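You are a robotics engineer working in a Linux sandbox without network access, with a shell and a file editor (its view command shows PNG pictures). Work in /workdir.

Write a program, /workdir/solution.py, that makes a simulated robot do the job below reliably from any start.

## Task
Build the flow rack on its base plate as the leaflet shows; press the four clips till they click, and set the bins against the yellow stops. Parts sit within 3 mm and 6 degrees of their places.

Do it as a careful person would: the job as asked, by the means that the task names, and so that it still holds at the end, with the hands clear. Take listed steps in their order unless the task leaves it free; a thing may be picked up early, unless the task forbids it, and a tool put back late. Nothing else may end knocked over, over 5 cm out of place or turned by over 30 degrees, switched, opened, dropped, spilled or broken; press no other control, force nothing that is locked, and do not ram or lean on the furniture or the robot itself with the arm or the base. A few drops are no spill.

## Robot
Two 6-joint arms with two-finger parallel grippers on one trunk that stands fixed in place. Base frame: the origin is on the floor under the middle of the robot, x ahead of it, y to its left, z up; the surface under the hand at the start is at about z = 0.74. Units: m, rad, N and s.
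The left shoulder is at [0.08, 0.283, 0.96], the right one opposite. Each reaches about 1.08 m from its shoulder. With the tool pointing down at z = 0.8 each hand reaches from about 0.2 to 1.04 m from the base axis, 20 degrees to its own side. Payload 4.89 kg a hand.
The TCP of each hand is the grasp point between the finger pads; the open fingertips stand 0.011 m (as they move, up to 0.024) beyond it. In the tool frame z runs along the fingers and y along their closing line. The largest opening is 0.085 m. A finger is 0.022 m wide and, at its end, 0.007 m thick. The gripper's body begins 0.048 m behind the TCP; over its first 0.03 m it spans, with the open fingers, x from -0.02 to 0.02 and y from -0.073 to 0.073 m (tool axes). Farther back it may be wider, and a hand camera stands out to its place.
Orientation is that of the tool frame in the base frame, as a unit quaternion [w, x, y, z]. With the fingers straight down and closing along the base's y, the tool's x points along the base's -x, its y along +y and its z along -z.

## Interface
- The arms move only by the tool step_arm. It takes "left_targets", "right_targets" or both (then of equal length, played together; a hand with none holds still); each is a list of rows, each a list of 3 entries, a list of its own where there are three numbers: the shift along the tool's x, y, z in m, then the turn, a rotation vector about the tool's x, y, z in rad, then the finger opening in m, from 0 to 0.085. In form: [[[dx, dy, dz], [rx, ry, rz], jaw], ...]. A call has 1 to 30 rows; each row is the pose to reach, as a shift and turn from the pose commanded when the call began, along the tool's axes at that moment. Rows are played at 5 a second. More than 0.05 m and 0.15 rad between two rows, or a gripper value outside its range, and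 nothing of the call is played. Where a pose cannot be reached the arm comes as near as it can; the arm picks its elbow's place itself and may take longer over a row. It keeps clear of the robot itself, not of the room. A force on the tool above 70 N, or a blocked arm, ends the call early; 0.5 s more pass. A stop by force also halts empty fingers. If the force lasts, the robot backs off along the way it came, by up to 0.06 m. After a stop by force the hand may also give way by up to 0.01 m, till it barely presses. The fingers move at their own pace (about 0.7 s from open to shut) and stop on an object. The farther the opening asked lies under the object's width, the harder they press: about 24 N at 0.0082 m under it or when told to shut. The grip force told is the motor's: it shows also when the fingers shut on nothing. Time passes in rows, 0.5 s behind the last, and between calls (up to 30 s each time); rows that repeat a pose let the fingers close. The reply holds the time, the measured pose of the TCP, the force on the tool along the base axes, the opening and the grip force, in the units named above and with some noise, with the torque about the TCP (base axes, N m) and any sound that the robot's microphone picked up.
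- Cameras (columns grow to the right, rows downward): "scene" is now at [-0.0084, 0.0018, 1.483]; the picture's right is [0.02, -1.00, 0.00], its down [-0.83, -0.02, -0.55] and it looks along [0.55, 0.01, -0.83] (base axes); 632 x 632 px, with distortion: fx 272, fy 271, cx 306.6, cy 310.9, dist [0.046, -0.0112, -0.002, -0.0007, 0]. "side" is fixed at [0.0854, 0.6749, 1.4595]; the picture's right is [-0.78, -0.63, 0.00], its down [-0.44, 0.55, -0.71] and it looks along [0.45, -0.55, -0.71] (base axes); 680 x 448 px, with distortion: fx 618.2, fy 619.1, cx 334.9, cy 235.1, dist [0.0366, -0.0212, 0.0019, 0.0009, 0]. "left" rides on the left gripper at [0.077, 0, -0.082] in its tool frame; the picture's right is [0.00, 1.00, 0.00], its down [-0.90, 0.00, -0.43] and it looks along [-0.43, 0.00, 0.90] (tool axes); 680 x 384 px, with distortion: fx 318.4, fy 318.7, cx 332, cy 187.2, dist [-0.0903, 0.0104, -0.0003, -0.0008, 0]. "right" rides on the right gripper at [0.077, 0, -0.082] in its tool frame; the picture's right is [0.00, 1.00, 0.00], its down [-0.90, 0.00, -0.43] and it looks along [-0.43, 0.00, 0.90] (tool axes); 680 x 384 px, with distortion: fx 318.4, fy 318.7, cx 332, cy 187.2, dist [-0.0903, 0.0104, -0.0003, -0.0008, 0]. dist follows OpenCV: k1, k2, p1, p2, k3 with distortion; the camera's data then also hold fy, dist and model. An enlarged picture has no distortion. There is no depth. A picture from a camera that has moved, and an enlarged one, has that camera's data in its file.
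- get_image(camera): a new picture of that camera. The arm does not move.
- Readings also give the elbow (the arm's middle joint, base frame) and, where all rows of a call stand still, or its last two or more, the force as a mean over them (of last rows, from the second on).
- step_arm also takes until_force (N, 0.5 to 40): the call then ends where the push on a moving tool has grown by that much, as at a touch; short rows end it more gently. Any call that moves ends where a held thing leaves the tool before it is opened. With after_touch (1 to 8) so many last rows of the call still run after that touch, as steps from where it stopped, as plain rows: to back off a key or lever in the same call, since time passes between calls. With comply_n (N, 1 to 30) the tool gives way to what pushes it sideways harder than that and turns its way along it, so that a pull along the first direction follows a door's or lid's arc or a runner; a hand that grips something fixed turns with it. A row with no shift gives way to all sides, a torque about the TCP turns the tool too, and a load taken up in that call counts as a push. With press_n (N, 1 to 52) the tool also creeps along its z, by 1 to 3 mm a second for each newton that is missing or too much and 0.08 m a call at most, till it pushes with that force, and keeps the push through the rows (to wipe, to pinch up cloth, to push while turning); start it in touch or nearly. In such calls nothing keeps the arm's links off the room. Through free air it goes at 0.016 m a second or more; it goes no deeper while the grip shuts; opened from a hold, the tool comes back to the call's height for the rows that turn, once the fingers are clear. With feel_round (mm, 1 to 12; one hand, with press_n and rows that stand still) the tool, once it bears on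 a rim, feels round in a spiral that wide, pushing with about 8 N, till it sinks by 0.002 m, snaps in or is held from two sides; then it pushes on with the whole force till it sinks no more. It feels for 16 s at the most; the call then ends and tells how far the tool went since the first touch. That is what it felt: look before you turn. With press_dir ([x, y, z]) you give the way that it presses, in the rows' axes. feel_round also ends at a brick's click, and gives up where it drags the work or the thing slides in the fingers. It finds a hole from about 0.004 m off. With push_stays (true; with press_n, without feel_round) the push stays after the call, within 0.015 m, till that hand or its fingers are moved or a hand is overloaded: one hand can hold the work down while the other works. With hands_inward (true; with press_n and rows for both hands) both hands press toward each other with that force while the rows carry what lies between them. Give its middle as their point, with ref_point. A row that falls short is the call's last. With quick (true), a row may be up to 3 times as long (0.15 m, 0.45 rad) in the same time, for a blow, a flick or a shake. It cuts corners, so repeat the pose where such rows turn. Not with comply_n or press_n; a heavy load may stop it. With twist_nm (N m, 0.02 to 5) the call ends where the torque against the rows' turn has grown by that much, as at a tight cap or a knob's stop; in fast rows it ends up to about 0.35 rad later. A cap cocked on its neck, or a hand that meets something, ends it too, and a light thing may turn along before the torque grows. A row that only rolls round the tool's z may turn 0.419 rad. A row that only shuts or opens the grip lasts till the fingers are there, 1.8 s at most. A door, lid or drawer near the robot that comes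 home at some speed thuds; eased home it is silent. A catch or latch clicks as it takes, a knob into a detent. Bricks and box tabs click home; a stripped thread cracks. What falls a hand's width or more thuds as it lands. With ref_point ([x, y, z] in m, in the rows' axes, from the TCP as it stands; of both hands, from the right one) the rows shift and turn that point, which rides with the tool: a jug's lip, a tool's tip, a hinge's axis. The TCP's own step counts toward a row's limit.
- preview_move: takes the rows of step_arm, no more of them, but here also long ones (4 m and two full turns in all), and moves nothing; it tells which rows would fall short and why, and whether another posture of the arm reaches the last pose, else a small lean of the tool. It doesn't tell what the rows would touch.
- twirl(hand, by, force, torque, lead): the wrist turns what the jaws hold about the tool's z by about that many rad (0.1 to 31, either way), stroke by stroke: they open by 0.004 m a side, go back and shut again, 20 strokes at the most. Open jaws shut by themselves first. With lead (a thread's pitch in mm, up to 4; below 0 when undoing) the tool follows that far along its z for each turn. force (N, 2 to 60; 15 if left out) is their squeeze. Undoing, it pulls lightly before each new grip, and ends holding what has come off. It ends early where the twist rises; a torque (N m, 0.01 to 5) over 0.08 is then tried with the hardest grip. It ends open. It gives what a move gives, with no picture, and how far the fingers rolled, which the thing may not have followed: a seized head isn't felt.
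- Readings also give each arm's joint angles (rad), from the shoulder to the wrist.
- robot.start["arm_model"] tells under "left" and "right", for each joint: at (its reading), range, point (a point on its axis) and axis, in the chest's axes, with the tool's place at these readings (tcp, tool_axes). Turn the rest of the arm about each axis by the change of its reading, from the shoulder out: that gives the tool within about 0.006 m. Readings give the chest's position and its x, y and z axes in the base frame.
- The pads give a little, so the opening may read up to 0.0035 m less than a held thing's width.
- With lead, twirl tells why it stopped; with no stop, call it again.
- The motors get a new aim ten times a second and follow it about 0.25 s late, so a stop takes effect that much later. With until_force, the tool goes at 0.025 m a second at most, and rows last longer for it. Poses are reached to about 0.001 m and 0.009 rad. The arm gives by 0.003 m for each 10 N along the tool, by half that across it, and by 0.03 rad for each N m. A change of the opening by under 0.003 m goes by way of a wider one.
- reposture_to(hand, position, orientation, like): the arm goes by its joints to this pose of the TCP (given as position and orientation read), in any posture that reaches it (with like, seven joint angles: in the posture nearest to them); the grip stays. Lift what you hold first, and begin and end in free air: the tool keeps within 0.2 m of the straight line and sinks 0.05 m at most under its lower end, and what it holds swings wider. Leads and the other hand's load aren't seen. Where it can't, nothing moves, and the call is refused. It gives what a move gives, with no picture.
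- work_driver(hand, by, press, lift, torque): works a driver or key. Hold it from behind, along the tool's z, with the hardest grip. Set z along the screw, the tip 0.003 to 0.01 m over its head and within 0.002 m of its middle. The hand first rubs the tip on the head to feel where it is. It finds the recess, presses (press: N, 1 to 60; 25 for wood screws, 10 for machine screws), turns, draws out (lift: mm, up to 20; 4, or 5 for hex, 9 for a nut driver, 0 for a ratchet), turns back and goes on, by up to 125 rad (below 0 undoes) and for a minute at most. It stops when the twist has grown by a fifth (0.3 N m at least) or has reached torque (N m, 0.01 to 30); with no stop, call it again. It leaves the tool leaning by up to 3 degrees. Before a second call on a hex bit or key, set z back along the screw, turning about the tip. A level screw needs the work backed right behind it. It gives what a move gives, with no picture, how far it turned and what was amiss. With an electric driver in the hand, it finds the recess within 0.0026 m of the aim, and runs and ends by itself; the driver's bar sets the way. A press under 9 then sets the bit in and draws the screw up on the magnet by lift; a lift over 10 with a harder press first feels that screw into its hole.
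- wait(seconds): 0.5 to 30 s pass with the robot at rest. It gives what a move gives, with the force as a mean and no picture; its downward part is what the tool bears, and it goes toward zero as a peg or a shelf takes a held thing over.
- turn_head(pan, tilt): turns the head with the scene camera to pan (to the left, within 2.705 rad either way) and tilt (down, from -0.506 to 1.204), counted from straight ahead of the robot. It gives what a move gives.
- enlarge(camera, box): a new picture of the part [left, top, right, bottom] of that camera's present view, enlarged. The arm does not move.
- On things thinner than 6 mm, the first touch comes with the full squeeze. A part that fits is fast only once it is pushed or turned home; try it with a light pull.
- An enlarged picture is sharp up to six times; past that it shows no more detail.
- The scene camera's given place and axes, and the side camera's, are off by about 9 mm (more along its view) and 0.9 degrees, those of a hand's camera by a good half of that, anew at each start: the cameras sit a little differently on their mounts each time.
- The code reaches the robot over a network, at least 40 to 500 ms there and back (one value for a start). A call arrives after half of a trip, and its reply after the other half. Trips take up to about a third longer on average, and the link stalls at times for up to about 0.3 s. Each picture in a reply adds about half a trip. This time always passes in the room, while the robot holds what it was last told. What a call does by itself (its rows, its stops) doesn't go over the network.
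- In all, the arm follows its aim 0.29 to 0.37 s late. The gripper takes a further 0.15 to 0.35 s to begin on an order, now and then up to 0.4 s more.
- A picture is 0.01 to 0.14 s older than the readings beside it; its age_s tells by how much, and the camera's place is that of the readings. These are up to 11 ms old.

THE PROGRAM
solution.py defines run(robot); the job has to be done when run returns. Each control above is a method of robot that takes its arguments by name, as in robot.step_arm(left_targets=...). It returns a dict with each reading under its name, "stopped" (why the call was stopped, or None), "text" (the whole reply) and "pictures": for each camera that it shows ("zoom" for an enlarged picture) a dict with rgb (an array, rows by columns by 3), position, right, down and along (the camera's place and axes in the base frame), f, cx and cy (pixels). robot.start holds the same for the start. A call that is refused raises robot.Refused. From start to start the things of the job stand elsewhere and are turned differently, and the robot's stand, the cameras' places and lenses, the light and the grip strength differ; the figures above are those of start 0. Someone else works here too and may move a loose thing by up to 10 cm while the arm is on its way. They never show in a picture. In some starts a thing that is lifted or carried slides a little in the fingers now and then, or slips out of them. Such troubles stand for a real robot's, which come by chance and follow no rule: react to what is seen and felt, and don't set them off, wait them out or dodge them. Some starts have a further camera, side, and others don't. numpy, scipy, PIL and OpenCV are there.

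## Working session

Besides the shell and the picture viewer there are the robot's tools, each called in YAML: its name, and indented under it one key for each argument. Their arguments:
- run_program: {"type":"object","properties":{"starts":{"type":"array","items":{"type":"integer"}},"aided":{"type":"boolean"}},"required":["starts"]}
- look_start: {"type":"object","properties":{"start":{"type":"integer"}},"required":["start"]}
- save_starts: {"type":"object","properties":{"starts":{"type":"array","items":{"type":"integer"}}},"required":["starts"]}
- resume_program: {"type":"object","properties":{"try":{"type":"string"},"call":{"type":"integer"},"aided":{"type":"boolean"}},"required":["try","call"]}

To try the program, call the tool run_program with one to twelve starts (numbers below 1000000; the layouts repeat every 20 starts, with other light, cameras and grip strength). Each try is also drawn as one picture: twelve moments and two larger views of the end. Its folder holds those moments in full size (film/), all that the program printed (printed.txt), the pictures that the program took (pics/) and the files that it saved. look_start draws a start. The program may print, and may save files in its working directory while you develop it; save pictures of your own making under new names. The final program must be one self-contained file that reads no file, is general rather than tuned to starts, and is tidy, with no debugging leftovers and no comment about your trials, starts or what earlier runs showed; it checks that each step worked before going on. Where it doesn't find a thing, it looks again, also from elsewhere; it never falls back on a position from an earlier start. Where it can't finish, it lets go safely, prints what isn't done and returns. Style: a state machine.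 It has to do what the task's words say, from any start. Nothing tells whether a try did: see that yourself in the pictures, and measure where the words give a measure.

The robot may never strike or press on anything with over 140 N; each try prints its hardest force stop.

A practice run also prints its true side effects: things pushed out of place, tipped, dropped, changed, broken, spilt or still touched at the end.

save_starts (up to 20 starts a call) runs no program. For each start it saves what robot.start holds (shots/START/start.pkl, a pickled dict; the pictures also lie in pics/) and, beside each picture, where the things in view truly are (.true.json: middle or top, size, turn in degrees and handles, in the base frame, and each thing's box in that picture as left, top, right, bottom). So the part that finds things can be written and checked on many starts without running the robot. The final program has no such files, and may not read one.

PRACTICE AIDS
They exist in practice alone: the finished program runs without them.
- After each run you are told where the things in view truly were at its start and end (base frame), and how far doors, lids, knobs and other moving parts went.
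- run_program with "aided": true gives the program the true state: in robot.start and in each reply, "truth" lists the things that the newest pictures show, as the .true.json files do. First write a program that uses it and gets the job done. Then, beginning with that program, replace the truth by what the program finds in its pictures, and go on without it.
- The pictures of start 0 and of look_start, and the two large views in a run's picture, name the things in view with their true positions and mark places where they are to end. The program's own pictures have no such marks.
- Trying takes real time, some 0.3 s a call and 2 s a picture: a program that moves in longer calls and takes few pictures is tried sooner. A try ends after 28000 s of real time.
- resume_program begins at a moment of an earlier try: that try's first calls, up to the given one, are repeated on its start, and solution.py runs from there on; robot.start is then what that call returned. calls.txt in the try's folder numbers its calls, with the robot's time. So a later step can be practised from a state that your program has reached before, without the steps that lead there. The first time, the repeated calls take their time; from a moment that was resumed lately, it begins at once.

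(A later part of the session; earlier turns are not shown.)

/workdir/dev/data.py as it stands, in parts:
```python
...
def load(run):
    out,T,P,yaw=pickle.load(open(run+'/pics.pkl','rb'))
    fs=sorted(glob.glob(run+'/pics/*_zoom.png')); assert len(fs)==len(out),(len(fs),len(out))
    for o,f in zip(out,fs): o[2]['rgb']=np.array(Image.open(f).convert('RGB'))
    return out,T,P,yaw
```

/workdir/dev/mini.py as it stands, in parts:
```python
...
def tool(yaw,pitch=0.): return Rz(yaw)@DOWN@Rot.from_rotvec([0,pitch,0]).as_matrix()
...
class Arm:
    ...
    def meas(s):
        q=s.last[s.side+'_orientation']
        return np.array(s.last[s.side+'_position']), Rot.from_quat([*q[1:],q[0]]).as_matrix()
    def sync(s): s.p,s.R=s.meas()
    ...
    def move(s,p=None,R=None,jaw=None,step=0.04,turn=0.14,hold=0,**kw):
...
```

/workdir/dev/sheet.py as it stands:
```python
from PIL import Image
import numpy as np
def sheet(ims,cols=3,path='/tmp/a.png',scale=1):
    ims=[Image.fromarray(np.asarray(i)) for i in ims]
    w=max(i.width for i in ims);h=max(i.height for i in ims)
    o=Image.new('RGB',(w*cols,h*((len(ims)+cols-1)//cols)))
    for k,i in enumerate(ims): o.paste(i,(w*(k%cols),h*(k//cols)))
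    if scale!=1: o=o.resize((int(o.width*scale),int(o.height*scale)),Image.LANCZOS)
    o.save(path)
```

```bash
cd /workdir && cat dev/lib.py dev/mini.py dev/data.py dev/t4.py; cat solution.py
```

```text
import glob,pickle,time
for _f in sorted(glob.glob('/workdir/src/[a-y]_*.py')): exec(compile(open(_f).read(),_f,'exec'))
from sheet import sheet
np.set_printoptions(precision=4,suppress=True,linewidth=200)
def T_(tp):
    T=np.eye(4); T[:3,3]=tp[0]; T[:3,:3]=tp[1]; return T
def given(c):
    T=np.eye(4); T[:3,:3]=Rotation.from_matrix(np.array([c[k] for k in ('right','down','along')]).T).as_matrix(); T[:3,3]=c['position']; return T
def draw(view,things,k=1,blockers=(),label=True):
    im=cv2.resize(np.clip(view.rgb,0,255).astype(np.uint8),None,fx=k,fy=k,interpolation=cv2.INTER_CUBIC)
    for t in things:
        e=seen_edges(view,t,[b for b in blockers if b is not t])
        for u in (view.project(moved(t.pose,t.shape.edges[0][e]))+0.5)*k-0.5: cv2.circle(im,(int(round(u[0])),int(round(u[1]))),0 if k<2 else 1,(255,0,255),-1)
        if t.kind is not None and label and len(e):
            u=view.project(t.position)*k; cv2.putText(im,f'{t.kind.name} {t.score:.2f}',(int(u[0])-20,int(u[1])),0,0.4,(255,255,0),1)
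    return im
NAMES={'long cream post':LONG_POST,'short blue post':SHORT_POST,'black pipe saddle':SADDLE,'grey pipe rail':RAIL,'white glide track':TRACK,'small red bin':RED_BIN,'small yellow bin':YELLOW_BIN,'green sign':SIGN,'steel pipe clip':CLIP}
def err(t,T):
    c=[x for x in T if NAMES.get(x['name']) is t.kind]
    if not c: return None
    x=min(c,key=lambda x:length(x['centre']-t.position)); d=(t.position-x['centre'])*1000
    per=360 if len(t.kind.twins)==1 else 180
    a=(np.degrees(np.arctan2(-t.pose[0,1],t.pose[1,1]))-x['yaw']-90+per/2)%per-per/2
    return np.r_[d,0 if 'post' in t.kind.name else a].round(1)
import numpy as np, pickle, time
from PIL import Image
from scipy.spatial.transform import Rotation as Rot
np.set_printoptions(precision=4,suppress=True,linewidth=200)
def Rz(a): return Rot.from_rotvec([0,0,a]).as_matrix()
def rv(v): return Rot.from_rotvec(v).as_matrix()
DOWN=np.diag([-1.,1,-1])
def tool(yaw,pitch=0.): return Rz(yaw)@DOWN@Rot.from_rotvec([0,pitch,0]).as_matrix()
def ik(side,p,R):
    s=1 if side=='left' else -1
    w=np.array(p)-0.242*R[:,2]-[0.06,0.42*s,0.96]
    r=np.hypot(w[0],w[1])
    if r<0.17: return None
    th=np.arctan2(w[1],w[0])+np.arcsin(s*0.134/r)
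    M=Rz(-th)@R@DOWN.T
    ph,be,ga=Rot.from_matrix(M).as_euler('YXZ')
    w=Rz(-th)@w
    x,z=w[0]-0.1*np.cos(ph),w[2]+0.1*np.sin(ph)
    c=(x*x+z*z-.425**2-.392**2)/(2*.425*.392)
    if abs(c)>1: return None
    q3=np.arccos(c); q1=np.arctan2(x,z)-np.arctan2(.392*np.sin(q3),.425+.392*c)
    return np.array([-s*th,q1,0,q3,q1+q3-ph,np.pi/2+s*be,s*ga])
class Arm:
    def __init__(s,robot,side):
        s.r=robot; s.side=side; s.last=robot.start; s.sync(); s.jaw=0.085
    def meas(s):
        q=s.last[s.side+'_orientation']
        return np.array(s.last[s.side+'_position']), Rot.from_quat([*q[1:],q[0]]).as_matrix()
    def sync(s): s.p,s.R=s.meas()
    def info(s):
        l=s.last; k=s.side
        extra={a:b for a,b in l.items() if not a.startswith(('left','right','chest','head','text','pict','truth'))}
        return f"p {l[k+'_position']} rot {Rot.from_matrix(s.R.T@s.meas()[1]).as_rotvec()} F {l[k+'_ft_force']} T {l[k+'_ft_torque']} w {l[k+'_grip_width']} g {l[k+'_gripper_force']} {extra}"
    def move(s,p=None,R=None,jaw=None,step=0.04,turn=0.14,hold=0,**kw):
        p=s.p if p is None else np.array(p,float); R=s.R if R is None else R
        if jaw is not None: s.jaw=jaw
        while True:
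            d=s.R.T@(p-s.p); w=Rot.from_matrix(s.R.T@R).as_rotvec()
            n=max(1,int(np.ceil(max(np.linalg.norm(d)/step,np.linalg.norm(w)/turn))))
            m=min(n,30-hold)
            rows=[[list(d*k/n),list(w*k/n),s.jaw] for k in range(1,m+1)]
            if m==n: rows+= [rows[-1]]*hold
            s.last=s.r.step_arm(**{s.side+'_targets':rows},**kw)
            s.p=s.p+s.R@d*m/n; s.R=s.R@Rot.from_rotvec(w*m/n).as_matrix()
            if s.last['stopped'] or np.linalg.norm(s.meas()[0]-s.p)>0.005: print('STOP',s.p,s.info()); s.sync(); break
            if m==n: break
        return s.last
    def lookpose(s,target,dist,yaw,pitch):
        R=tool(yaw,pitch); al=R@np.array([-0.431,0,0.9024])
        cam=np.array(target)-al*dist
        return cam-R@np.array([0.077,0,-0.082]),R
    def look(s,target,dist,yaw,pitch):
        return s.move(*s.lookpose(target,dist,yaw,pitch),hold=2)
import pickle,glob,numpy as np
from PIL import Image
def load(run):
    out,T,P,yaw=pickle.load(open(run+'/pics.pkl','rb'))
    fs=sorted(glob.glob(run+'/pics/*_zoom.png')); assert len(fs)==len(out),(len(fs),len(out))
    for o,f in zip(out,fs): o[2]['rgb']=np.array(Image.open(f).convert('RGB'))
    return out,T,P,yaw
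from pba import *
M=pickle.load(open('mounts.pkl','rb'))
for r in (100,105,118):
    out,T,Pp,yaw=load(f'../runs/006_start{r}')
    vs=[View(o[2],camf(o[2],o[3],'tool',0)(M[f'{r}{o[1][0]}','tool']),[gripper(T_(o[3]),0.085,False)]) for o in out if o[0]=='tile']
    F=pose(Pp); allf=[]
    for k in PART_KINDS:
        t0=time.time(); f=[]
        for x in np.arange(-0.3,0.2,PATCH):
            for y in np.arange(-0.36,0.37,PATCH):
                f+=search_patch(vs,Thing(k.shape,F@pose([x,y,-k.shape.low[2]+{RAIL:.006,SIGN:.003}.get(k,0)]),k))
        t1=time.time(); f=distinct(f,24); g=[rated(fit(t,vs,[.02,.02,.005*(k is RAIL),0,0,.3]),vs) for t in f]
        for a,b in zip(f,g): b.rough=a.score
        allf+=g; print(k.name,round(t1-t0,1),round(time.time()-t1,1),end='; ')
    print(); keep=[Thing(PLATE.shape,F,PLATE)]
    for t in sorted(allf,key=lambda t:-t.score):
        if t.score>0.25 and t.clearance(keep,0)>-1.2*MM and min(o.clearance([t],0) for o in keep)>-2*MM: keep.append(t)
    for k in PART_KINDS: print('  ',k.name,*[f"{t.rough:.2f}/{t.score:.2f}"+(str(err(t,T)) if abs(err(t,T)[:2]).max()<20 else '?') for t in keep if t.kind is k])
    sheet([draw(v,keep) for v in vs],3,f'/tmp/s{r}.png')
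import numpy as np, pickle, time
from PIL import Image
from scipy.spatial.transform import Rotation as Rot
np.set_printoptions(precision=4,suppress=True,linewidth=200)
def Rz(a): return Rot.from_rotvec([0,0,a]).as_matrix()
def rv(v): return Rot.from_rotvec(v).as_matrix()
DOWN=np.diag([-1.,1,-1])
def tool(yaw,pitch=0.): return Rz(yaw)@DOWN@Rot.from_rotvec([0,pitch,0]).as_matrix()
def ik(side,p,R):
    s=1 if side=='left' else -1
    w=np.array(p)-0.242*R[:,2]-[0.06,0.42*s,0.96]
    r=np.hypot(w[0],w[1])
    if r<0.17: return None
    th=np.arctan2(w[1],w[0])+np.arcsin(s*0.134/r)
    M=Rz(-th)@R@DOWN.T
    ph,be,ga=Rot.from_matrix(M).as_euler('YXZ')
    w=Rz(-th)@w
    x,z=w[0]-0.1*np.cos(ph),w[2]+0.1*np.sin(ph)
    c=(x*x+z*z-.425**2-.392**2)/(2*.425*.392)
    if abs(c)>1: return None
    q3=np.arccos(c); q1=np.arctan2(x,z)-np.arctan2(.392*np.sin(q3),.425+.392*c)
    return np.array([-s*th,q1,0,q3,q1+q3-ph,np.pi/2+s*be,s*ga])
class Arm:
    def __init__(s,robot,side):
        s.r=robot; s.side=side; s.last=robot.start; s.sync(); s.jaw=0.085
    def meas(s):
        q=s.last[s.side+'_orientation']
        return np.array(s.last[s.side+'_position']), Rot.from_quat([*q[1:],q[0]]).as_matrix()
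    def sync(s): s.p,s.R=s.meas()
    def info(s):
        l=s.last; k=s.side
        extra={a:b for a,b in l.items() if not a.startswith(('left','right','chest','head','text','pict','truth'))}
        return f"p {l[k+'_position']} rot {Rot.from_matrix(s.R.T@s.meas()[1]).as_rotvec()} F {l[k+'_ft_force']} T {l[k+'_ft_torque']} w {l[k+'_grip_width']} g {l[k+'_gripper_force']} {extra}"
    def move(s,p=None,R=None,jaw=None,step=0.04,turn=0.14,hold=0,**kw):
        p=s.p if p is None else np.array(p,float); R=s.R if R is None else R
        if jaw is not None: s.jaw=jaw
        while True:
            d=s.R.T@(p-s.p); w=Rot.from_matrix(s.R.T@R).as_rotvec()
            n=max(1,int(np.ceil(max(np.linalg.norm(d)/step,np.linalg.norm(w)/turn))))
            m=min(n,30-hold)
            rows=[[list(d*k/n),list(w*k/n),s.jaw] for k in range(1,m+1)]
            if m==n: rows+= [rows[-1]]*hold
            s.last=s.r.step_arm(**{s.side+'_targets':rows},**kw)
            s.p=s.p+s.R@d*m/n; s.R=s.R@Rot.from_rotvec(w*m/n).as_matrix()
            if s.last['stopped'] or np.linalg.norm(s.meas()[0]-s.p)>0.005: print('STOP',s.p,s.info()); s.sync(); break
            if m==n: break
        return s.last
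    def lookpose(s,target,dist,yaw,pitch):
        R=tool(yaw,pitch); al=R@np.array([-0.431,0,0.9024])
        cam=np.array(target)-al*dist
        return cam-R@np.array([0.077,0,-0.082]),R
    def look(s,target,dist,yaw,pitch):
        return s.move(*s.lookpose(target,dist,yaw,pitch),hold=2)
def run(robot):
    L=Arm(robot,'left'); R=Arm(robot,'right'); T=robot.start['truth']
    out=[]
    def snap(name,cam,box=None):
        r=robot.enlarge(camera=cam,box=[int(b) for b in box]) if box is not None else robot.get_image(camera=cam)
        out.append((name,cam,r['pictures']['zoom' if box is not None else cam],(L if cam=='left' else R).meas())); return out[-1][2]
    def B(z,cx=332,cy=187): return [cx-340/z,cy-192/z,cx+340/z,cy+192/z]
    sg=[t for t in T if 'sign' in t['name']][0]; yaw=np.radians((sg['yaw']+180)%180-90)
    Rp=Rz(yaw); P=np.array([*sg['centre'][:2],0.74])+Rp@[0.24,0,0]
    def park(A):
        s=1 if A is L else -1
        A.move([*A.p[:2],1.13]); A.move([0.30,0.68*s,1.13],tool(s*0.9))
    park(L); park(R)
    c=snap('scene','scene',[0,0,632,632])
    def box(X,r):
        d=X-robot.start['pictures']['scene']['position']; p=robot.start['pictures']['scene']; z=d@p['along']
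        u,v=p['cx']+p['f']*(d@p['right'])/z,p['cy']+p['f']*(d@p['down'])/z; r*=p['f']/z
        return [u-r,v-r,u+r,v+r]
    snap('scenez','scene',box(P,0.42)); snap('leaf','scene',box(P+Rp@[0.27,0,0.12],0.24))
    def ok(A,p,Rr):
        q=ik(A.side,p,Rr); return q is not None and q[3]<2.7 and abs(q[6])<2.9 and 0.4<q[5]<2.7
    for A,s in ((L,1),(R,-1)):
        nat=np.arctan2(P[1]-0.42*s,P[0]-0.06)+s*0.25
        for dy,pitch,d in ((0,-0.1,0.38),(1.7,0.1,0.38),(0,0.44,0.38),(-1.7,0.1,0.38)):
            A.look(P,d,nat+dy*s,pitch); snap('plate',A.side,[332-170,187-140,332+170,187+140])
        for x,y in ((-0.16,0.2*s),(0.08,0.2*s),(-0.16,0) if s>0 else (0.08,0)):
            t=P+Rp@[x,y,0]
            for pitch in (0.30,0.6,0.0):
                p,Rr=A.lookpose(t+Rp@[0.06,0,0],0.42,yaw,pitch)
                if ok(A,p,Rr): A.move(p,Rr,hold=2); snap('tile',A.side,[332-170,20,332+170,260]); break
            else: print('no tile',A.side,x,y)
        done=set()
        for t in T:
            X=np.array(t['centre']); k=t['name']
            if (Rp.T@(X-P))[1]*s<-0.002 or k in done: continue
            y=np.radians(t['yaw'])+(np.pi/2 if 'track' in k or 'bin' in k else 0); y=(y-nat+np.pi/2)%np.pi-np.pi/2+nat
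            p=[X[0],X[1],0.92]
            if not ok(A,p,tool(y)) or (s<0 and ('sign' in k or 'post' in k)): continue
            done.add(k); A.move(p,tool(y),hold=2); snap('hover '+k,A.side,[332-170,0,332+170,300] if 'track' in k or 'rail' in k else [332-90,60,332+90,220])
        park(A)
    import cv2
    for o in out: o[2]['shape']=o[2]['rgb'].shape; del o[2]['rgb']
    pickle.dump((out,T,P,yaw),open('pics.pkl','wb'))
```

View /tmp/s100.png

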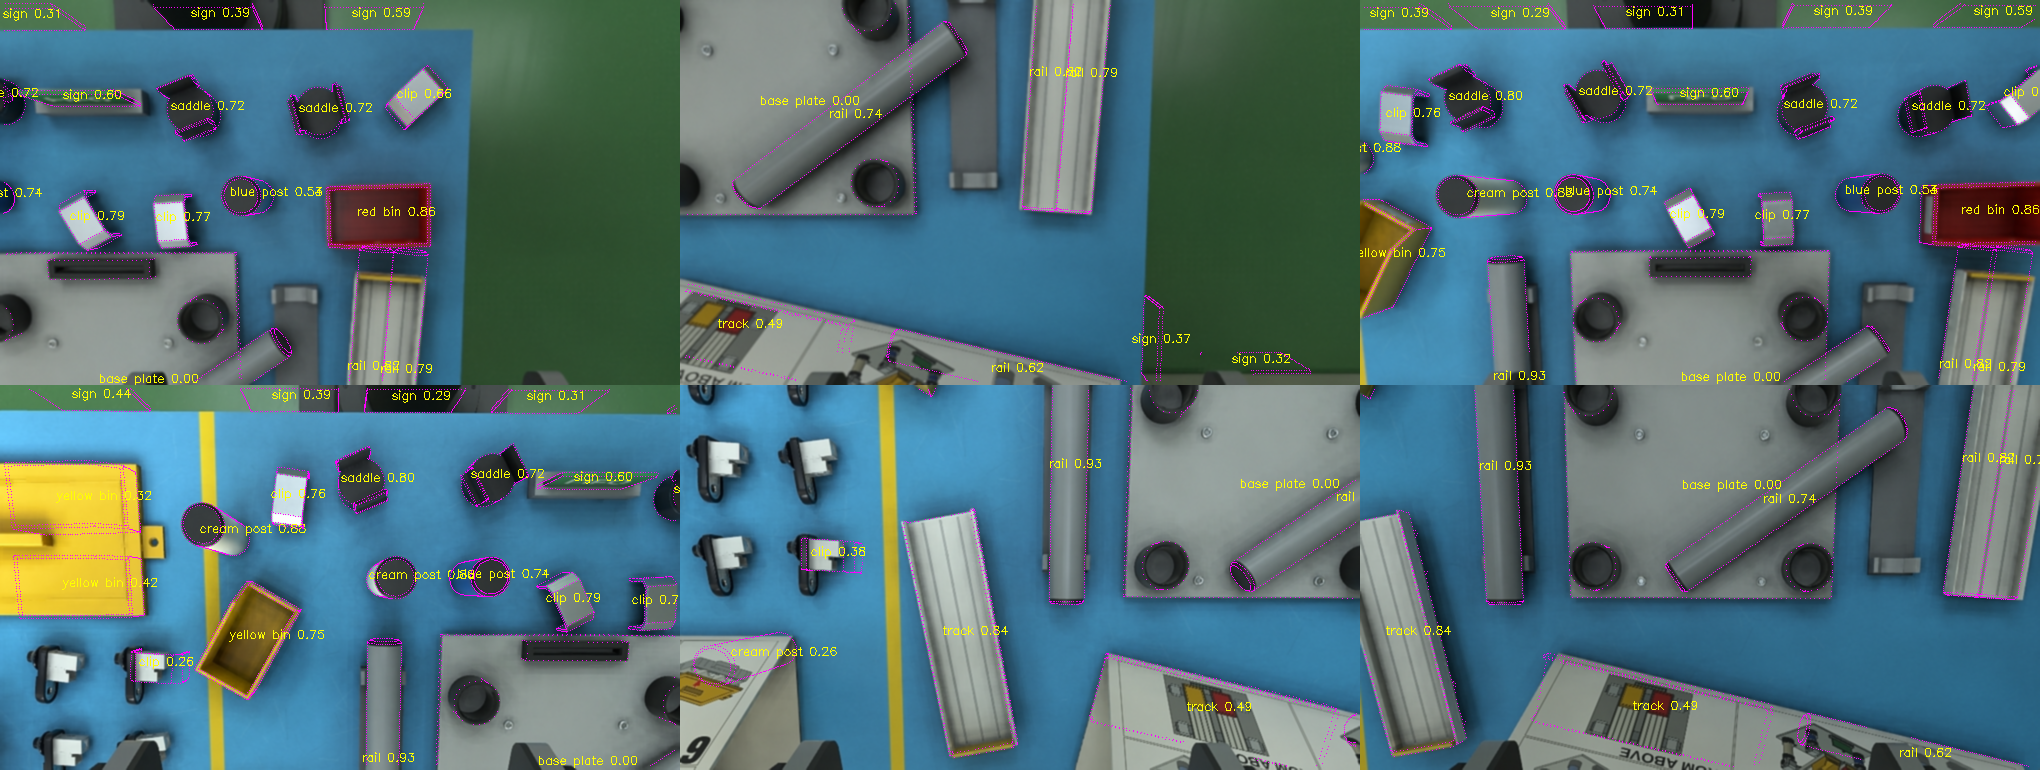

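View /workdir/start0/pics/000_side.png

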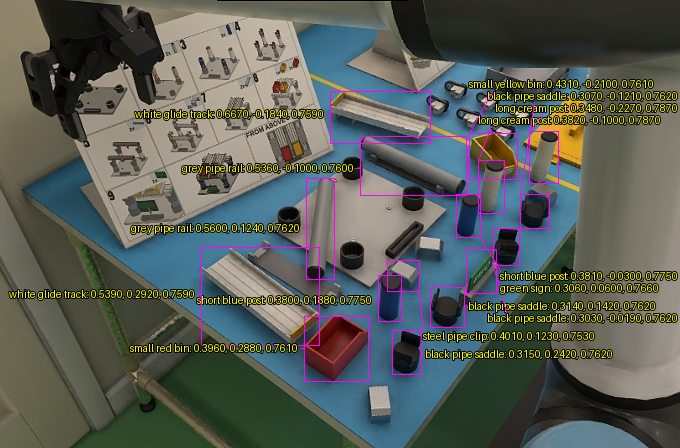

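```bash
cd /workdir && cat dev/pba.py dev/sheet.py; ls runs/006_start100 runs/006_start100/pics shots/0 shots/0/pics; python3 -c "
import json
d=json.load(open('shots/0/pics/000_scene.true.json'));print(json.dumps(d)[:3000])"
```

```text
from lib import *
from data import load
def ba(make,g0,obs,x0,posef,prior,its=(3,2,1,0.6,0.5),gfree=None):
    """obs: list of (picture, campose fn(x), fingers); posef(x,i)"""
    g=np.array(g0,float); x=np.array(x0,float); views=[View(o[0],o[1](x),o[2]) for o in obs]
    gfree=range(len(g)) if gfree is None else gfree
    for reach in its:
        sh=make(*g); D=[]
        for k in gfree:
            for e in (0.01,-0.01):
                h=g.copy(); h[k]+=e; q=make(*h).edges[0]
                from scipy.spatial import cKDTree
                d,i=cKDTree(q).query(sh.edges[0])
                if (d<0.1e-3).mean()>0.98: break
            D.append(np.where(d[:,None]<0.1e-3,(q[i]-sh.edges[0])/e,0))
        D=np.array(D).reshape(len(D),len(sh.edges[0]),3); Ms=[]
        for i,(v,o) in enumerate(zip(views,obs)):
            v.pose=o[1](x); t=Thing(sh,posef(x,i)); c=seen_edges(v,t,()); s=v.scale(t.position)*MM
            Ms.append((c,*v.edge_matches(t,c,max(1.5,reach*s)),s))
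        def res(z,raw=False):
            pts=sh.edges[0]+np.tensordot(z[len(x):],D,1); r=[]
            for i,(v,o,(c,tg,n,w,s)) in enumerate(zip(views,obs,Ms)):
                v.pose=o[1](z); m=edge_misfit(v,posef(z,i),pts[c],tg,n)/s; r.append(m[w>.5] if raw else m*w)
            return r if raw else np.concatenate(r+[(z[:len(x)]-x0)/prior*0.1,z[len(x):]*0.1])
        z=least_squares(res,np.r_[x,np.zeros(len(D))],loss='soft_l1',f_scale=0.1,x_scale=np.r_[np.ones(len(x))*1e-3,np.ones(len(D))]).x
        x=z[:len(x)]; g[list(gfree)]+=z[len(x):]
    return g,x,[round(float(np.median(abs(r))),2) for r in res(z,True)],views
def plate(x0,x1,w,t,sx,sy,r,h,a,b,sw,shh):
    sockets = [("black", lathed([(r, t), (r, h)]) + np.array([x, y, 0]) * MM) for x in (-sx, sx) for y in (-sy, sy)]
    return Shape([("grey", box((x0, x1), (-w, w), (0, t))), ("black", box((a, b), (-sw, sw), (t, shh)))] + sockets, 4 * MM)
def camf(c,tp,mode,k):
    g=given(c)
    if mode=='tool': g[:3,3]=moved(T_(tp),np.array([.077,0,-.082]))
    if mode=='toolR':
        N=np.eye(4); N[:3,:3]=np.array([[0,1,0],[-.9024,0,-.431],[-.431,0,.9024]]).T; N[:3,3]=[.077,0,-.082]; g=T_(tp)@N
    return lambda x:g@pose(x[k:k+3],x[k+3:k+6])
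if __name__=='__main__':
    P=pickle.load(open('../runs/005_start0/pics.pkl','rb'))
    sets=[('0L',[(P[i][2],P[i][3]) for i in (0,2,4,6,8,10,11,12,13,14)],[0.546,0.06,0.74]),('0R',[(P[i][2],P[i][4]) for i in (21,23,25,27,29)],[0.546,0.06,0.74])]
    for r in (100,105,118):
        out,T,Pp,yaw=load(f'../runs/006_start{r}')
        for s in ('left','right'): sets.append((f'{r}{s[0]}',[(o[2],o[3]) for o in out if o[1]==s and o[0] in ('plate','tile')],Pp))
    g0=[-117.85,89.8,109.8,8,65,85,18.45,33.05,-113.9,-98.2,41.9,21]; M={}
    for name,S,p in sets:
      for mode in ('given','tool','toolR'):
        obs=[(c,camf(c,tp,mode,4),[gripper(T_(tp),0.085,False)]) for c,tp in S]
        g,x,r,_=ba(plate,g0,obs,np.r_[p,0,np.zeros(6)],lambda x,i:pose(x[:3],[0,0,x[3]]),0.02,its=(14,10,6,4,3,2,1,0.6),gfree=[])
        if 0:
            g,x,r,_=ba(plate,g0,obs,x,lambda x,i:pose(x[:3],[0,0,x[3]]),0.02,its=(2,1,0.6),gfree=[0,1,2,4,5,6,7,8,9,10,11]); print(g.round(2))
        print(name,mode,((x-np.r_[p,np.zeros(7)])*1000).round(1),r); M[name,mode]=x[4:]
    pickle.dump(M,open('mounts.pkl','wb'))
from PIL import Image
import numpy as np
def sheet(ims,cols=3,path='/tmp/a.png',scale=1):
    ims=[Image.fromarray(np.asarray(i)) for i in ims]
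    w=max(i.width for i in ims);h=max(i.height for i in ims)
    o=Image.new('RGB',(w*cols,h*((len(ims)+cols-1)//cols)))
    for k,i in enumerate(ims): o.paste(i,(w*(k%cols),h*(k//cols)))
    if scale!=1: o=o.resize((int(o.width*scale),int(o.height*scale)),Image.LANCZOS)
    o.save(path)
runs/006_start100:
calls.txt
film
film.png
pics
pics.pkl
printed.txt
solution.py

runs/006_start100/pics:
000_left.json
000_left.png
000_right.json
000_right.png
000_scene.json
000_scene.png
000_side.json
000_side.png
006_zoom.json
006_zoom.png
007_zoom.json
007_zoom.png
008_zoom.json
008_zoom.png
011_zoom.json
011_zoom.png
013_zoom.json
013_zoom.png
016_zoom.json
016_zoom.png
018_zoom.json
018_zoom.png
021_zoom.json
021_zoom.png
023_zoom.json
023_zoom.png
026_zoom.json
026_zoom.png
028_zoom.json
028_zoom.png
031_zoom.json
031_zoom.png
033_zoom.json
033_zoom.png
036_zoom.json
036_zoom.png
038_zoom.json
038_zoom.png
041_zoom.json
041_zoom.png
043_zoom.json
043_zoom.png
048_zoom.json
048_zoom.png
051_zoom.json
051_zoom.png
053_zoom.json
053_zoom.png
056_zoom.json
056_zoom.png
058_zoom.json
058_zoom.png
061_zoom.json
061_zoom.png
063_zoom.json
063_zoom.png
066_zoom.json
066_zoom.png
068_zoom.json
068_zoom.png
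070_zoom.json
070_zoom.png
073_zoom.json
073_zoom.png

shots/0:
pics
start.pkl

shots/0/pics:
000_left.json
000_left.png
000_left.true.json
000_right.json
000_right.png
000_right.true.json
000_scene.json
000_scene.png
000_scene.true.json
000_side.json
000_side.png
000_side.true.json
{"time_s": 0.0, "things": [{"name": "long cream post", "centre": [0.382, -0.1, 0.787], "size": [0.028, 0.028, 0.095], "yaw": -172.0, "tilt": 0, "foot_top_z": [0.74, 0.835], "box": [346, 324, 359, 347]}, {"name": "black pipe saddle", "centre": [0.314, 0.142, 0.762], "size": [0.036, 0.043, 0.044], "yaw": -69.0, "tilt": 0, "foot_top_z": [0.74, 0.784], "box": [260, 349, 275, 368]}, {"name": "long cream post", "centre": [0.348, -0.227, 0.787], "size": [0.028, 0.028, 0.095], "yaw": -42.0, "tilt": 0, "foot_top_z": [0.74, 0.835], "box": [389, 335, 408, 359]}, {"name": "black pipe saddle", "centre": [0.303, -0.019, 0.762], "size": [0.036, 0.043, 0.044], "yaw": -150.0, "tilt": 0, "foot_top_z": [0.74, 0.784], "box": [315, 355, 332, 373]}, {"name": "short blue post", "centre": [0.38, 0.188, 0.775], "size": [0.028, 0.028, 0.07], "yaw": -172.0, "tilt": 0, "foot_top_z": [0.74, 0.81], "box": [246, 327, 260, 346]}, {"name": "black pipe saddle", "centre": [0.315, 0.242, 0.762], "size": [0.036, 0.043, 0.044], "yaw": -165.0, "tilt": 0, "foot_top_z": [0.74, 0.784], "box": [224, 349, 241, 367]}, {"name": "short blue post", "centre": [0.381, -0.03, 0.775], "size": [0.028, 0.028, 0.07], "yaw": -91.0, "tilt": 0, "foot_top_z": [0.74, 0.81], "box": [323, 328, 333, 347]}, {"name": "black pipe saddle", "centre": [0.307, -0.121, 0.762], "size": [0.036, 0.043, 0.044], "yaw": -66.0, "tilt": 0, "foot_top_z": [0.74, 0.784], "box": [352, 353, 368, 372]}, {"name": "grey pipe rail", "centre": [0.56, 0.124, 0.762], "size": [0.21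, 0.028, 0.028], "yaw": 125.0, "tilt": 0, "foot_top_z": [0.748, 0.776], "box": [251, 276, 309, 309]}, {"name": "grey pipe rail", "centre": [0.536, -0.1, 0.76], "size": [0.21, 0.028, 0.028], "yaw": 0.0, "tilt": 0, "foot_top_z": [0.746, 0.774], "box": [343, 273, 354, 328]}, {"name": "white glide track", "centre": [0.539, 0.292, 0.759], "size": [0.056, 0.19, 0.038], "yaw": -94.0, "tilt": 0, "foot_top_z": [0.74, 0.778], "box": [212, 272, 245, 322]}, {"name": "small red bin", "centre": [0.396, 0.288, 0.761], "size": [0.048, 0.08, 0.042], "yaw": 1.0, "tilt": 0, "foot_top_z": [0.74, 0.782], "box": [206, 323, 238, 344]}, {"name": "white glide track", "centre": [0.667, -0.184, 0.759], "size": [0.056, 0.19, 0.038], "yaw": 100.0, "tilt": 0, "foot_top_z": [0.74, 0.778], "box": [355, 247, 387, 293]}, {"name": "small yellow bin", "centre": [0.431, -0.21, 0.761], "size": [0.048, 0.08, 0.042], "yaw": -120.0, "tilt": 0, "foot_top_z": [0.74, 0.782], "box": [372, 311, 400, 343]}, {"name": "green sign", "centre": [0.306, 0.06, 0.766], "size": [0.07, 0.003, 0.046], "yaw": -90.0, "tilt": 0, "foot_top_z": [0.743, 0.789], "box": [283, 358, 308, 364]}, {"name": "steel pipe clip", "centre": [0.401, 0.123, 0.753], "size": [0.024, 0.043, 0.025], "yaw": -87.0, "tilt": 0, "foot_top_z": [0.74, 0.765], "box": [273, 328, 282, 343]}]}
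```

```bash
cd /workdir && ls runs/002_start0/pics runs/003_start0/pics | head -80; cat runs/002_start0/solution.py | head -40
```

```text
runs/002_start0/pics:
000_left.json
000_left.png
000_right.json
000_right.png
000_scene.json
000_scene.png
000_side.json
000_side.png
001_zoom.json
001_zoom.png
002_zoom.json
002_zoom.png
003_zoom.json
003_zoom.png
004_zoom.json
004_zoom.png
005_zoom.json
005_zoom.png
006_zoom.json
006_zoom.png
007_zoom.json
007_zoom.png
008_zoom.json
008_zoom.png
010_zoom.json
010_zoom.png
011_zoom.json
011_zoom.png
012_zoom.json
012_zoom.png

runs/003_start0/pics:
000_left.json
000_left.png
000_right.json
000_right.png
000_scene.json
000_scene.png
000_side.json
000_side.png
004_zoom.json
004_zoom.png
006_zoom.json
006_zoom.png
009_zoom.json
009_zoom.png
011_zoom.json
011_zoom.png
014_zoom.json
014_zoom.png
016_zoom.json
016_zoom.png
019_zoom.json
019_zoom.png
021_zoom.json
021_zoom.png
024_zoom.json
024_zoom.png
026_zoom.json
026_zoom.png
029_zoom.json
029_zoom.png
031_zoom.json
031_zoom.png
034_zoom.json
034_zoom.png
039_zoom.json
039_zoom.png
044_zoom.json
044_zoom.png
046_zoom.json
046_zoom.png
049_zoom.json
049_zoom.png
051_zoom.json
051_zoom.png
054_zoom.json
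054_zoom.png
056_zoom.json
import numpy as np, pickle
from PIL import Image
def run(robot):
    s = robot.start
    print({k:(v if k not in('pictures',) else list(v)) for k,v in s.items()})
    i=0
    for box in ([222,150,358,286],[225,160,290,225],[285,165,352,232],[225,205,290,270],[285,210,352,277],[195,230,425,400]):
        r = robot.enlarge(camera='scene', box=box)
        print(r['text'])
        p=r['pictures']['zoom']
        print({k:v for k,v in p.items() if k!='rgb'}, p['rgb'].shape)
        Image.fromarray(p['rgb']).save(f'z{i}.png'); i+=1
    for box in ([40,0,320,260],[40,30,180,150],[150,10,310,130],[70,120,200,250],[180,80,320,210]):
        r = robot.enlarge(camera='side', box=box)
        p=r['pictures']['zoom']
        Image.fromarray(p['rgb']).save(f'z{i}.png'); i+=1
```

```bash
cd /workdir/dev && python3 -c "
from data import load
from sheet import sheet
ims=[]
for r in (100,105,118):
    out,T,P,yaw=load(f'../runs/006_start{r}')
    ims+=[o[2]['rgb'] for o in out if o[0] in('scene','scenez','leaf')]
sheet(ims,3,'/tmp/a.png')
"
```

```text
(no output)
```

View /tmp/a.png

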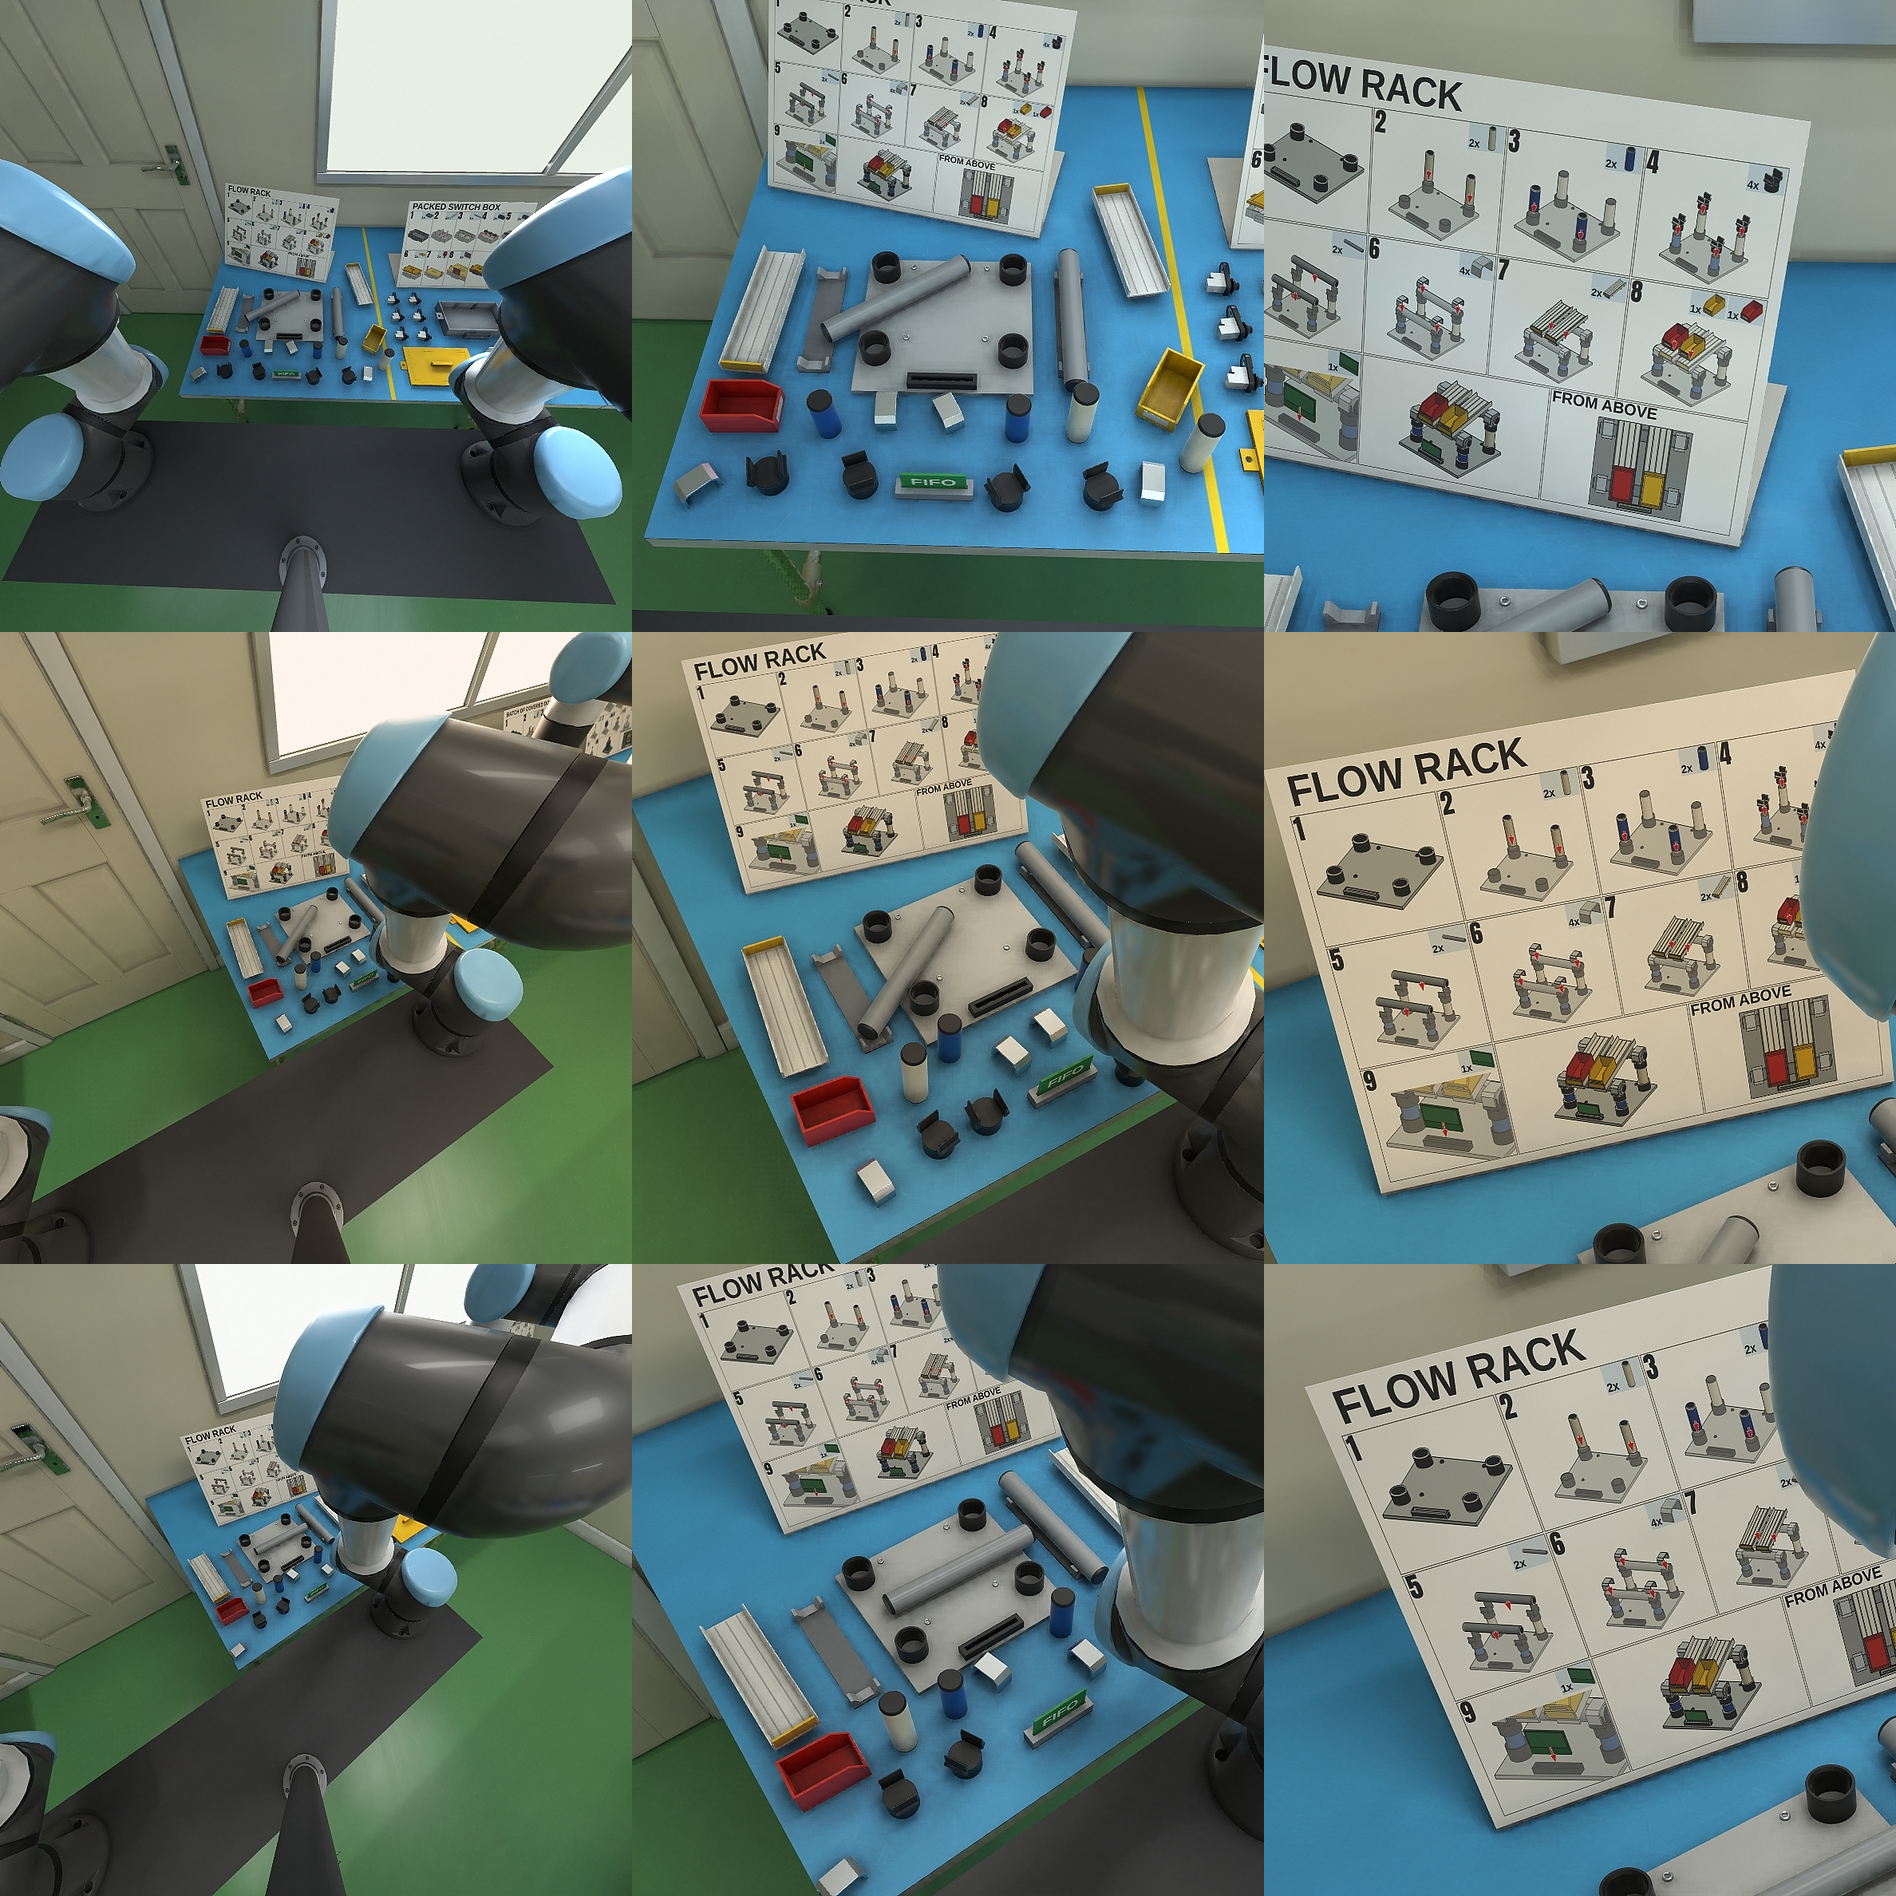

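```bash
cd /workdir && cp dev/mini.py solution.py && cat >> solution.py <<'EOF'
def run(robot):
    L=Arm(robot,'left'); A=Arm(robot,'right')
    L.move([*L.p[:2],1.13]); L.move([0.30,0.68,1.13],tool(0.9))
    log=open('log.txt','w')
    def P(*a): print(*a,file=log,flush=True)
    r=robot.preview_move(right_targets=[[[0,0,0.1],[0,0,0],0.085],[[-0.3,0,0.1],[0,0,0],0.085],[[-0.8,0,0.1],[0,0,0],0.085]]); P({k:v for k,v in r.items() if k!='truth'})
    r=robot.preview_move(right_targets=[[[0,0,0.1],[0,0,0],0.085],[[0.1,0,0.1],[0,0,1],0.085]]); P({k:v for k,v in r.items() if k!='truth'})
    r=robot.preview_move(right_targets=[[[0,0,0.1],[0,0,2],0.085],[[0,0,0.1],[0,0,4],0.085]]); P({k:v for k,v in r.items() if k!='truth'})
    r=robot.preview_move(right_targets=[[[0,0,0.1],[0,0,0],0.085],[[0.45,-0.18,0.2],[0,0,0],0.085]]); P({k:v for k,v in r.items() if k!='truth'})
    C=np.array([0.546,0.06,0.74])
    def st(n):
        l=A.last; P(n,'cmd',((A.p-C)*1000).round(1),'meas',((A.meas()[0]-C)*1000).round(1),'rot',(Rot.from_matrix(A.R.T@A.meas()[1]).as_rotvec()*1000).round(0),'F',l['right_ft_force'],'T',l['right_ft_torque'],'w',l['right_grip_width'],l['right_gripper_force'],{a:b for a,b in l.items() if not a.startswith(('left','right','chest','head','text','pict','truth'))})
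    def exact(p,R,**kw):
        A.sync(); A.move(p,R,hold=2,**kw); st('arrive')
        A.sync(); A.move(p,R,hold=2); st('corrected')
    def pick(x,y,z,yaw,jaw):
        A.move([*A.p[:2],0.98]); A.move([x,y,0.98],tool(yaw),jaw=jaw); exact([x,y,z+0.05],tool(yaw)); A.move([x,y,z],until_force=8); st('down')
        A.move(jaw=0,hold=1); st('grip'); A.move([x,y,0.98]); st('lifted')
    def seat(x,y,z,yaw,above,jaw,deep=8):
        p=C+np.array([x,y,z])/1000
        A.move([*p[:2],0.98],tool(yaw)); exact(p+[0,0,above/1000],tool(yaw))
        for d in list(range(above-4,2,-4))+list(range(2,-deep-1,-2)):
            A.move(p+[0,0,d/1000],hold=3); st(f'seat {d}')
            if A.last['right_ft_force'][2]>30: break
        P(A.last['text'])
        for d in (0,2,0): A.move(p+[0,0,d/1000],hold=3); st(f'pull {d}')
        A.move(jaw=jaw,hold=1); st('open'); A.move(p+[0,0,0.05]); st('up')
    pick(0.382,-0.1,0.74+0.088,0,0.045); seat(65,85,96,0,30,0.045)
    pick(0.348,-0.227,0.74+0.088,0,0.045); seat(65,-85,96,0,30,0.045)
    pick(0.303,-0.019,0.74+0.054,np.radians(30),0.05); seat(65,85,83+54,np.pi/2,26,0.05)
    pick(0.307,-0.121,0.74+0.054,np.radians(114),0.05); seat(65,-85,83+54,np.pi/2,26,0.05)
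    pick(0.536,-0.1,0.76+0.012,np.pi/2,0.045); seat(65,0,121+12,np.pi/2,26,0.045,4)
    pick(0.401,0.123,0.74+0.028,np.radians(93),0.055); seat(65,85,113+28,np.pi/2,26,0.055)
    robot.enlarge(camera='side',box=[200,60,480,260])
    p=C+np.array([65,85,138+24.2])/1000
    A.move(p+[0,0,0.02],jaw=0,hold=4)
    for d in range(10,-15,-2):
        A.move(p+[0,0,d/1000],hold=3); st(f'press {d}')
        if A.last['right_ft_force'][2]>45: break
    A.move(p+[0,0,0.08]); robot.enlarge(camera='side',box=[200,60,480,260])
EOF
```

```text
(no output)
```

run_program:
  starts: [0]

```text
start 0: the program ran to its end; ended at 328 s after 178 calls; force stops 0; side effects: none; picture: runs/007_start0/film.png
truly, at the start (base frame, m): long cream post middle [0.382, -0.1, 0.787], turned -172.0 degrees; black pipe saddle middle [0.314, 0.142, 0.762], turned -69.0 degrees; long cream post middle [0.348, -0.227, 0.787], turned -42.0 degrees; black pipe saddle middle [0.303, -0.019, 0.762], turned -150.0 degrees; short blue post middle [0.38, 0.188, 0.775], turned -172.0 degrees; black pipe saddle middle [0.315, 0.242, 0.762], turned -165.0 degrees; short blue post middle [0.381, -0.03, 0.775], turned -91.0 degrees; black pipe saddle middle [0.307, -0.121, 0.762], turned -66.0 degrees; grey pipe rail middle [0.56, 0.124, 0.762], turned 125.0 degrees; grey pipe rail middle [0.536, -0.1, 0.76], turned 0.0 degrees; white glide track middle [0.539, 0.292, 0.759], turned -94.0 degrees; small red bin middle [0.396, 0.288, 0.761], turned 1.0 degrees; white glide track middle [0.667, -0.184, 0.759], turned 100.0 degrees; small yellow bin middle [0.431, -0.21, 0.761], turned -120.0 degrees; green sign middle [0.306, 0.06, 0.766], turned -90.0 degrees; steel pipe clip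 middle [0.401, 0.123, 0.753], turned -87.0 degrees
truly, at the end (base frame, m): long cream post middle [0.611, 0.145, 0.795], turned -172.0 degrees; black pipe saddle middle [0.314, 0.142, 0.762], turned -69.0 degrees; long cream post middle [0.347, -0.222, 0.787], turned -45.0 degrees; black pipe saddle middle [0.611, 0.145, 0.845], turned -90.0 degrees; short blue post middle [0.38, 0.188, 0.775], turned -172.0 degrees; black pipe saddle middle [0.315, 0.242, 0.762], turned -165.0 degrees; short blue post middle [0.381, -0.03, 0.775], turned -91.0 degrees; black pipe saddle middle [0.611, -0.026, 0.795], turned -90.0 degrees; grey pipe rail middle [0.56, 0.124, 0.762], turned 125.0 degrees; grey pipe rail middle [0.544, -0.099, 0.76], turned 0.0 degrees; white glide track middle [0.539, 0.292, 0.759], turned -94.0 degrees; small red bin middle [0.396, 0.288, 0.761], turned 1.0 degrees; white glide track middle [0.667, -0.184, 0.759], turned 100.0 degrees; small yellow bin middle [0.431, -0.21, 0.761], turned -120.0 degrees; green sign middle [0.306, 0.06, 0.766], turned -90.0 degrees; steel pipe clip middle [0.611, 0.145, 0.866], turned -90.0 degrees
F [-1.8, -1.6, 9.5] T [-0.09, 0.12, -0.01] w 0.0362 g 23.5 {'stopped': None, 't': 148.4}
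STOP [0.611 0.145 0.869] p [0.6114, 0.1452, 0.8761] rot [ 0.0071 -0.0042  0.    ] F [-1.4, -0.5, 23.4] T [-0.07, 0.09, 0.02] w 0.0362 g 24.0 {'stopped': None, 't': 150.2}
STOP [0.611 0.145 0.927] p [0.6101, 0.1442, 0.9143] rot [-0.0099  0.0014  0.    ] F [0.6, 0.1, -0.8] T [-0.05, 0.02, 0.03] w 0.0501 g 0.0 {'stopped': None, 't': 159.6}
STOP [ 0.536 -0.1    0.772] p [0.5365, -0.0997, 0.7955] rot [ 0.0014  0.0014 -0.    ] F [0.3, 0.0, 1.7] T [0.0, 0.03, 0.02] w 0.0452 g 0.0 {'stopped': "stopped in row 2 (right hand): the force on the tool changed by as much as was asked; the commanded pose now lies on the row's line, as far along as the tool got", 't': 219.0, 'stopped in row 2 (right hand)': "the force on the tool changed by as much as was asked; the commanded pose now lies on the row's line, as far along as the tool got"}
STOP [ 0.536 -0.1    0.98 ] p [0.5369, -0.0997, 0.8151] rot [-0.0014  0.0014  0.0028] F [1.2, -0.3, -0.1] T [0.03, 0.11, 0.01] w 0.0001 g 18.4 {'stopped': 'stopped in row 3 (right hand): the held thing left the tool; the commanded pose is now the measured one', 't': 222.4, 'stopped in row 3 (right hand)': 'the held thing left the tool; the commanded pose is now the measured one'}
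STOP [0.611 0.145 0.877] p [0.612, 0.1453, 0.8826] rot [ 0.0042 -0.0014  0.0028] F [-1.4, -1.0, 11.7] T [-0.12, 0.07, 0.01] w 0.043 g 23.6 {'stopped': None, 't': 289.4}
STOP [0.611 0.145 0.883] p [0.6111, 0.1448, 0.8778] rot [-0.0042  0.0014 -0.    ] F [-0.2, 1.1, 2.9] T [0.09, -0.03, -0.01] w 0.043 g 23.3 {'stopped': None, 't': 296.6}
STOP [0.611  0.145  0.8962] p [0.6107, 0.1454, 0.9015] rot [ 0.0014  0.0014 -0.0014] F [0.0, 0.4, 13.4] T [-0.01, -0.01, -0.01] w 0.0 g 14.3 {'stopped': None, 't': 320.0}
STOP [0.611  0.145  0.8942] p [0.6114, 0.1455, 0.9011] rot [ 0.0042 -0.0014  0.0014] F [-1.2, -1.3, 24.6] T [-0.08, 0.0, -0.01] w 0.0 g 13.9 {'stopped': None, 't': 321.8}
STOP [0.611  0.145  0.8922] p [0.6116, 0.1457, 0.9008] rot [ 0.0071 -0.0014  0.    ] F [-2.0, -1.8, 40.6] T [-0.12, 0.01, -0.03] w 0.0 g 14.3 {'stopped': None, 't': 323.6}
STOP [0.611  0.145  0.8902] p [0.6117, 0.1457, 0.9006] rot [ 0.0057 -0.0028  0.    ] F [-1.3, -2.2, 58.8] T [-0.19, 0.01, -0.04] w 0.0 g 14.1 {'stopped': None, 't': 325.5}
STOP [0.611  0.145  0.9822] p [0.6093, 0.1431, 0.9496] rot [-0.0212  0.0099 -0.    ] F [-0.9, 0.4, -0.7] T [0.04, 0.02, -0.02] w 0.0 g 18.6 {'stopped': None, 't': 327.1}
```

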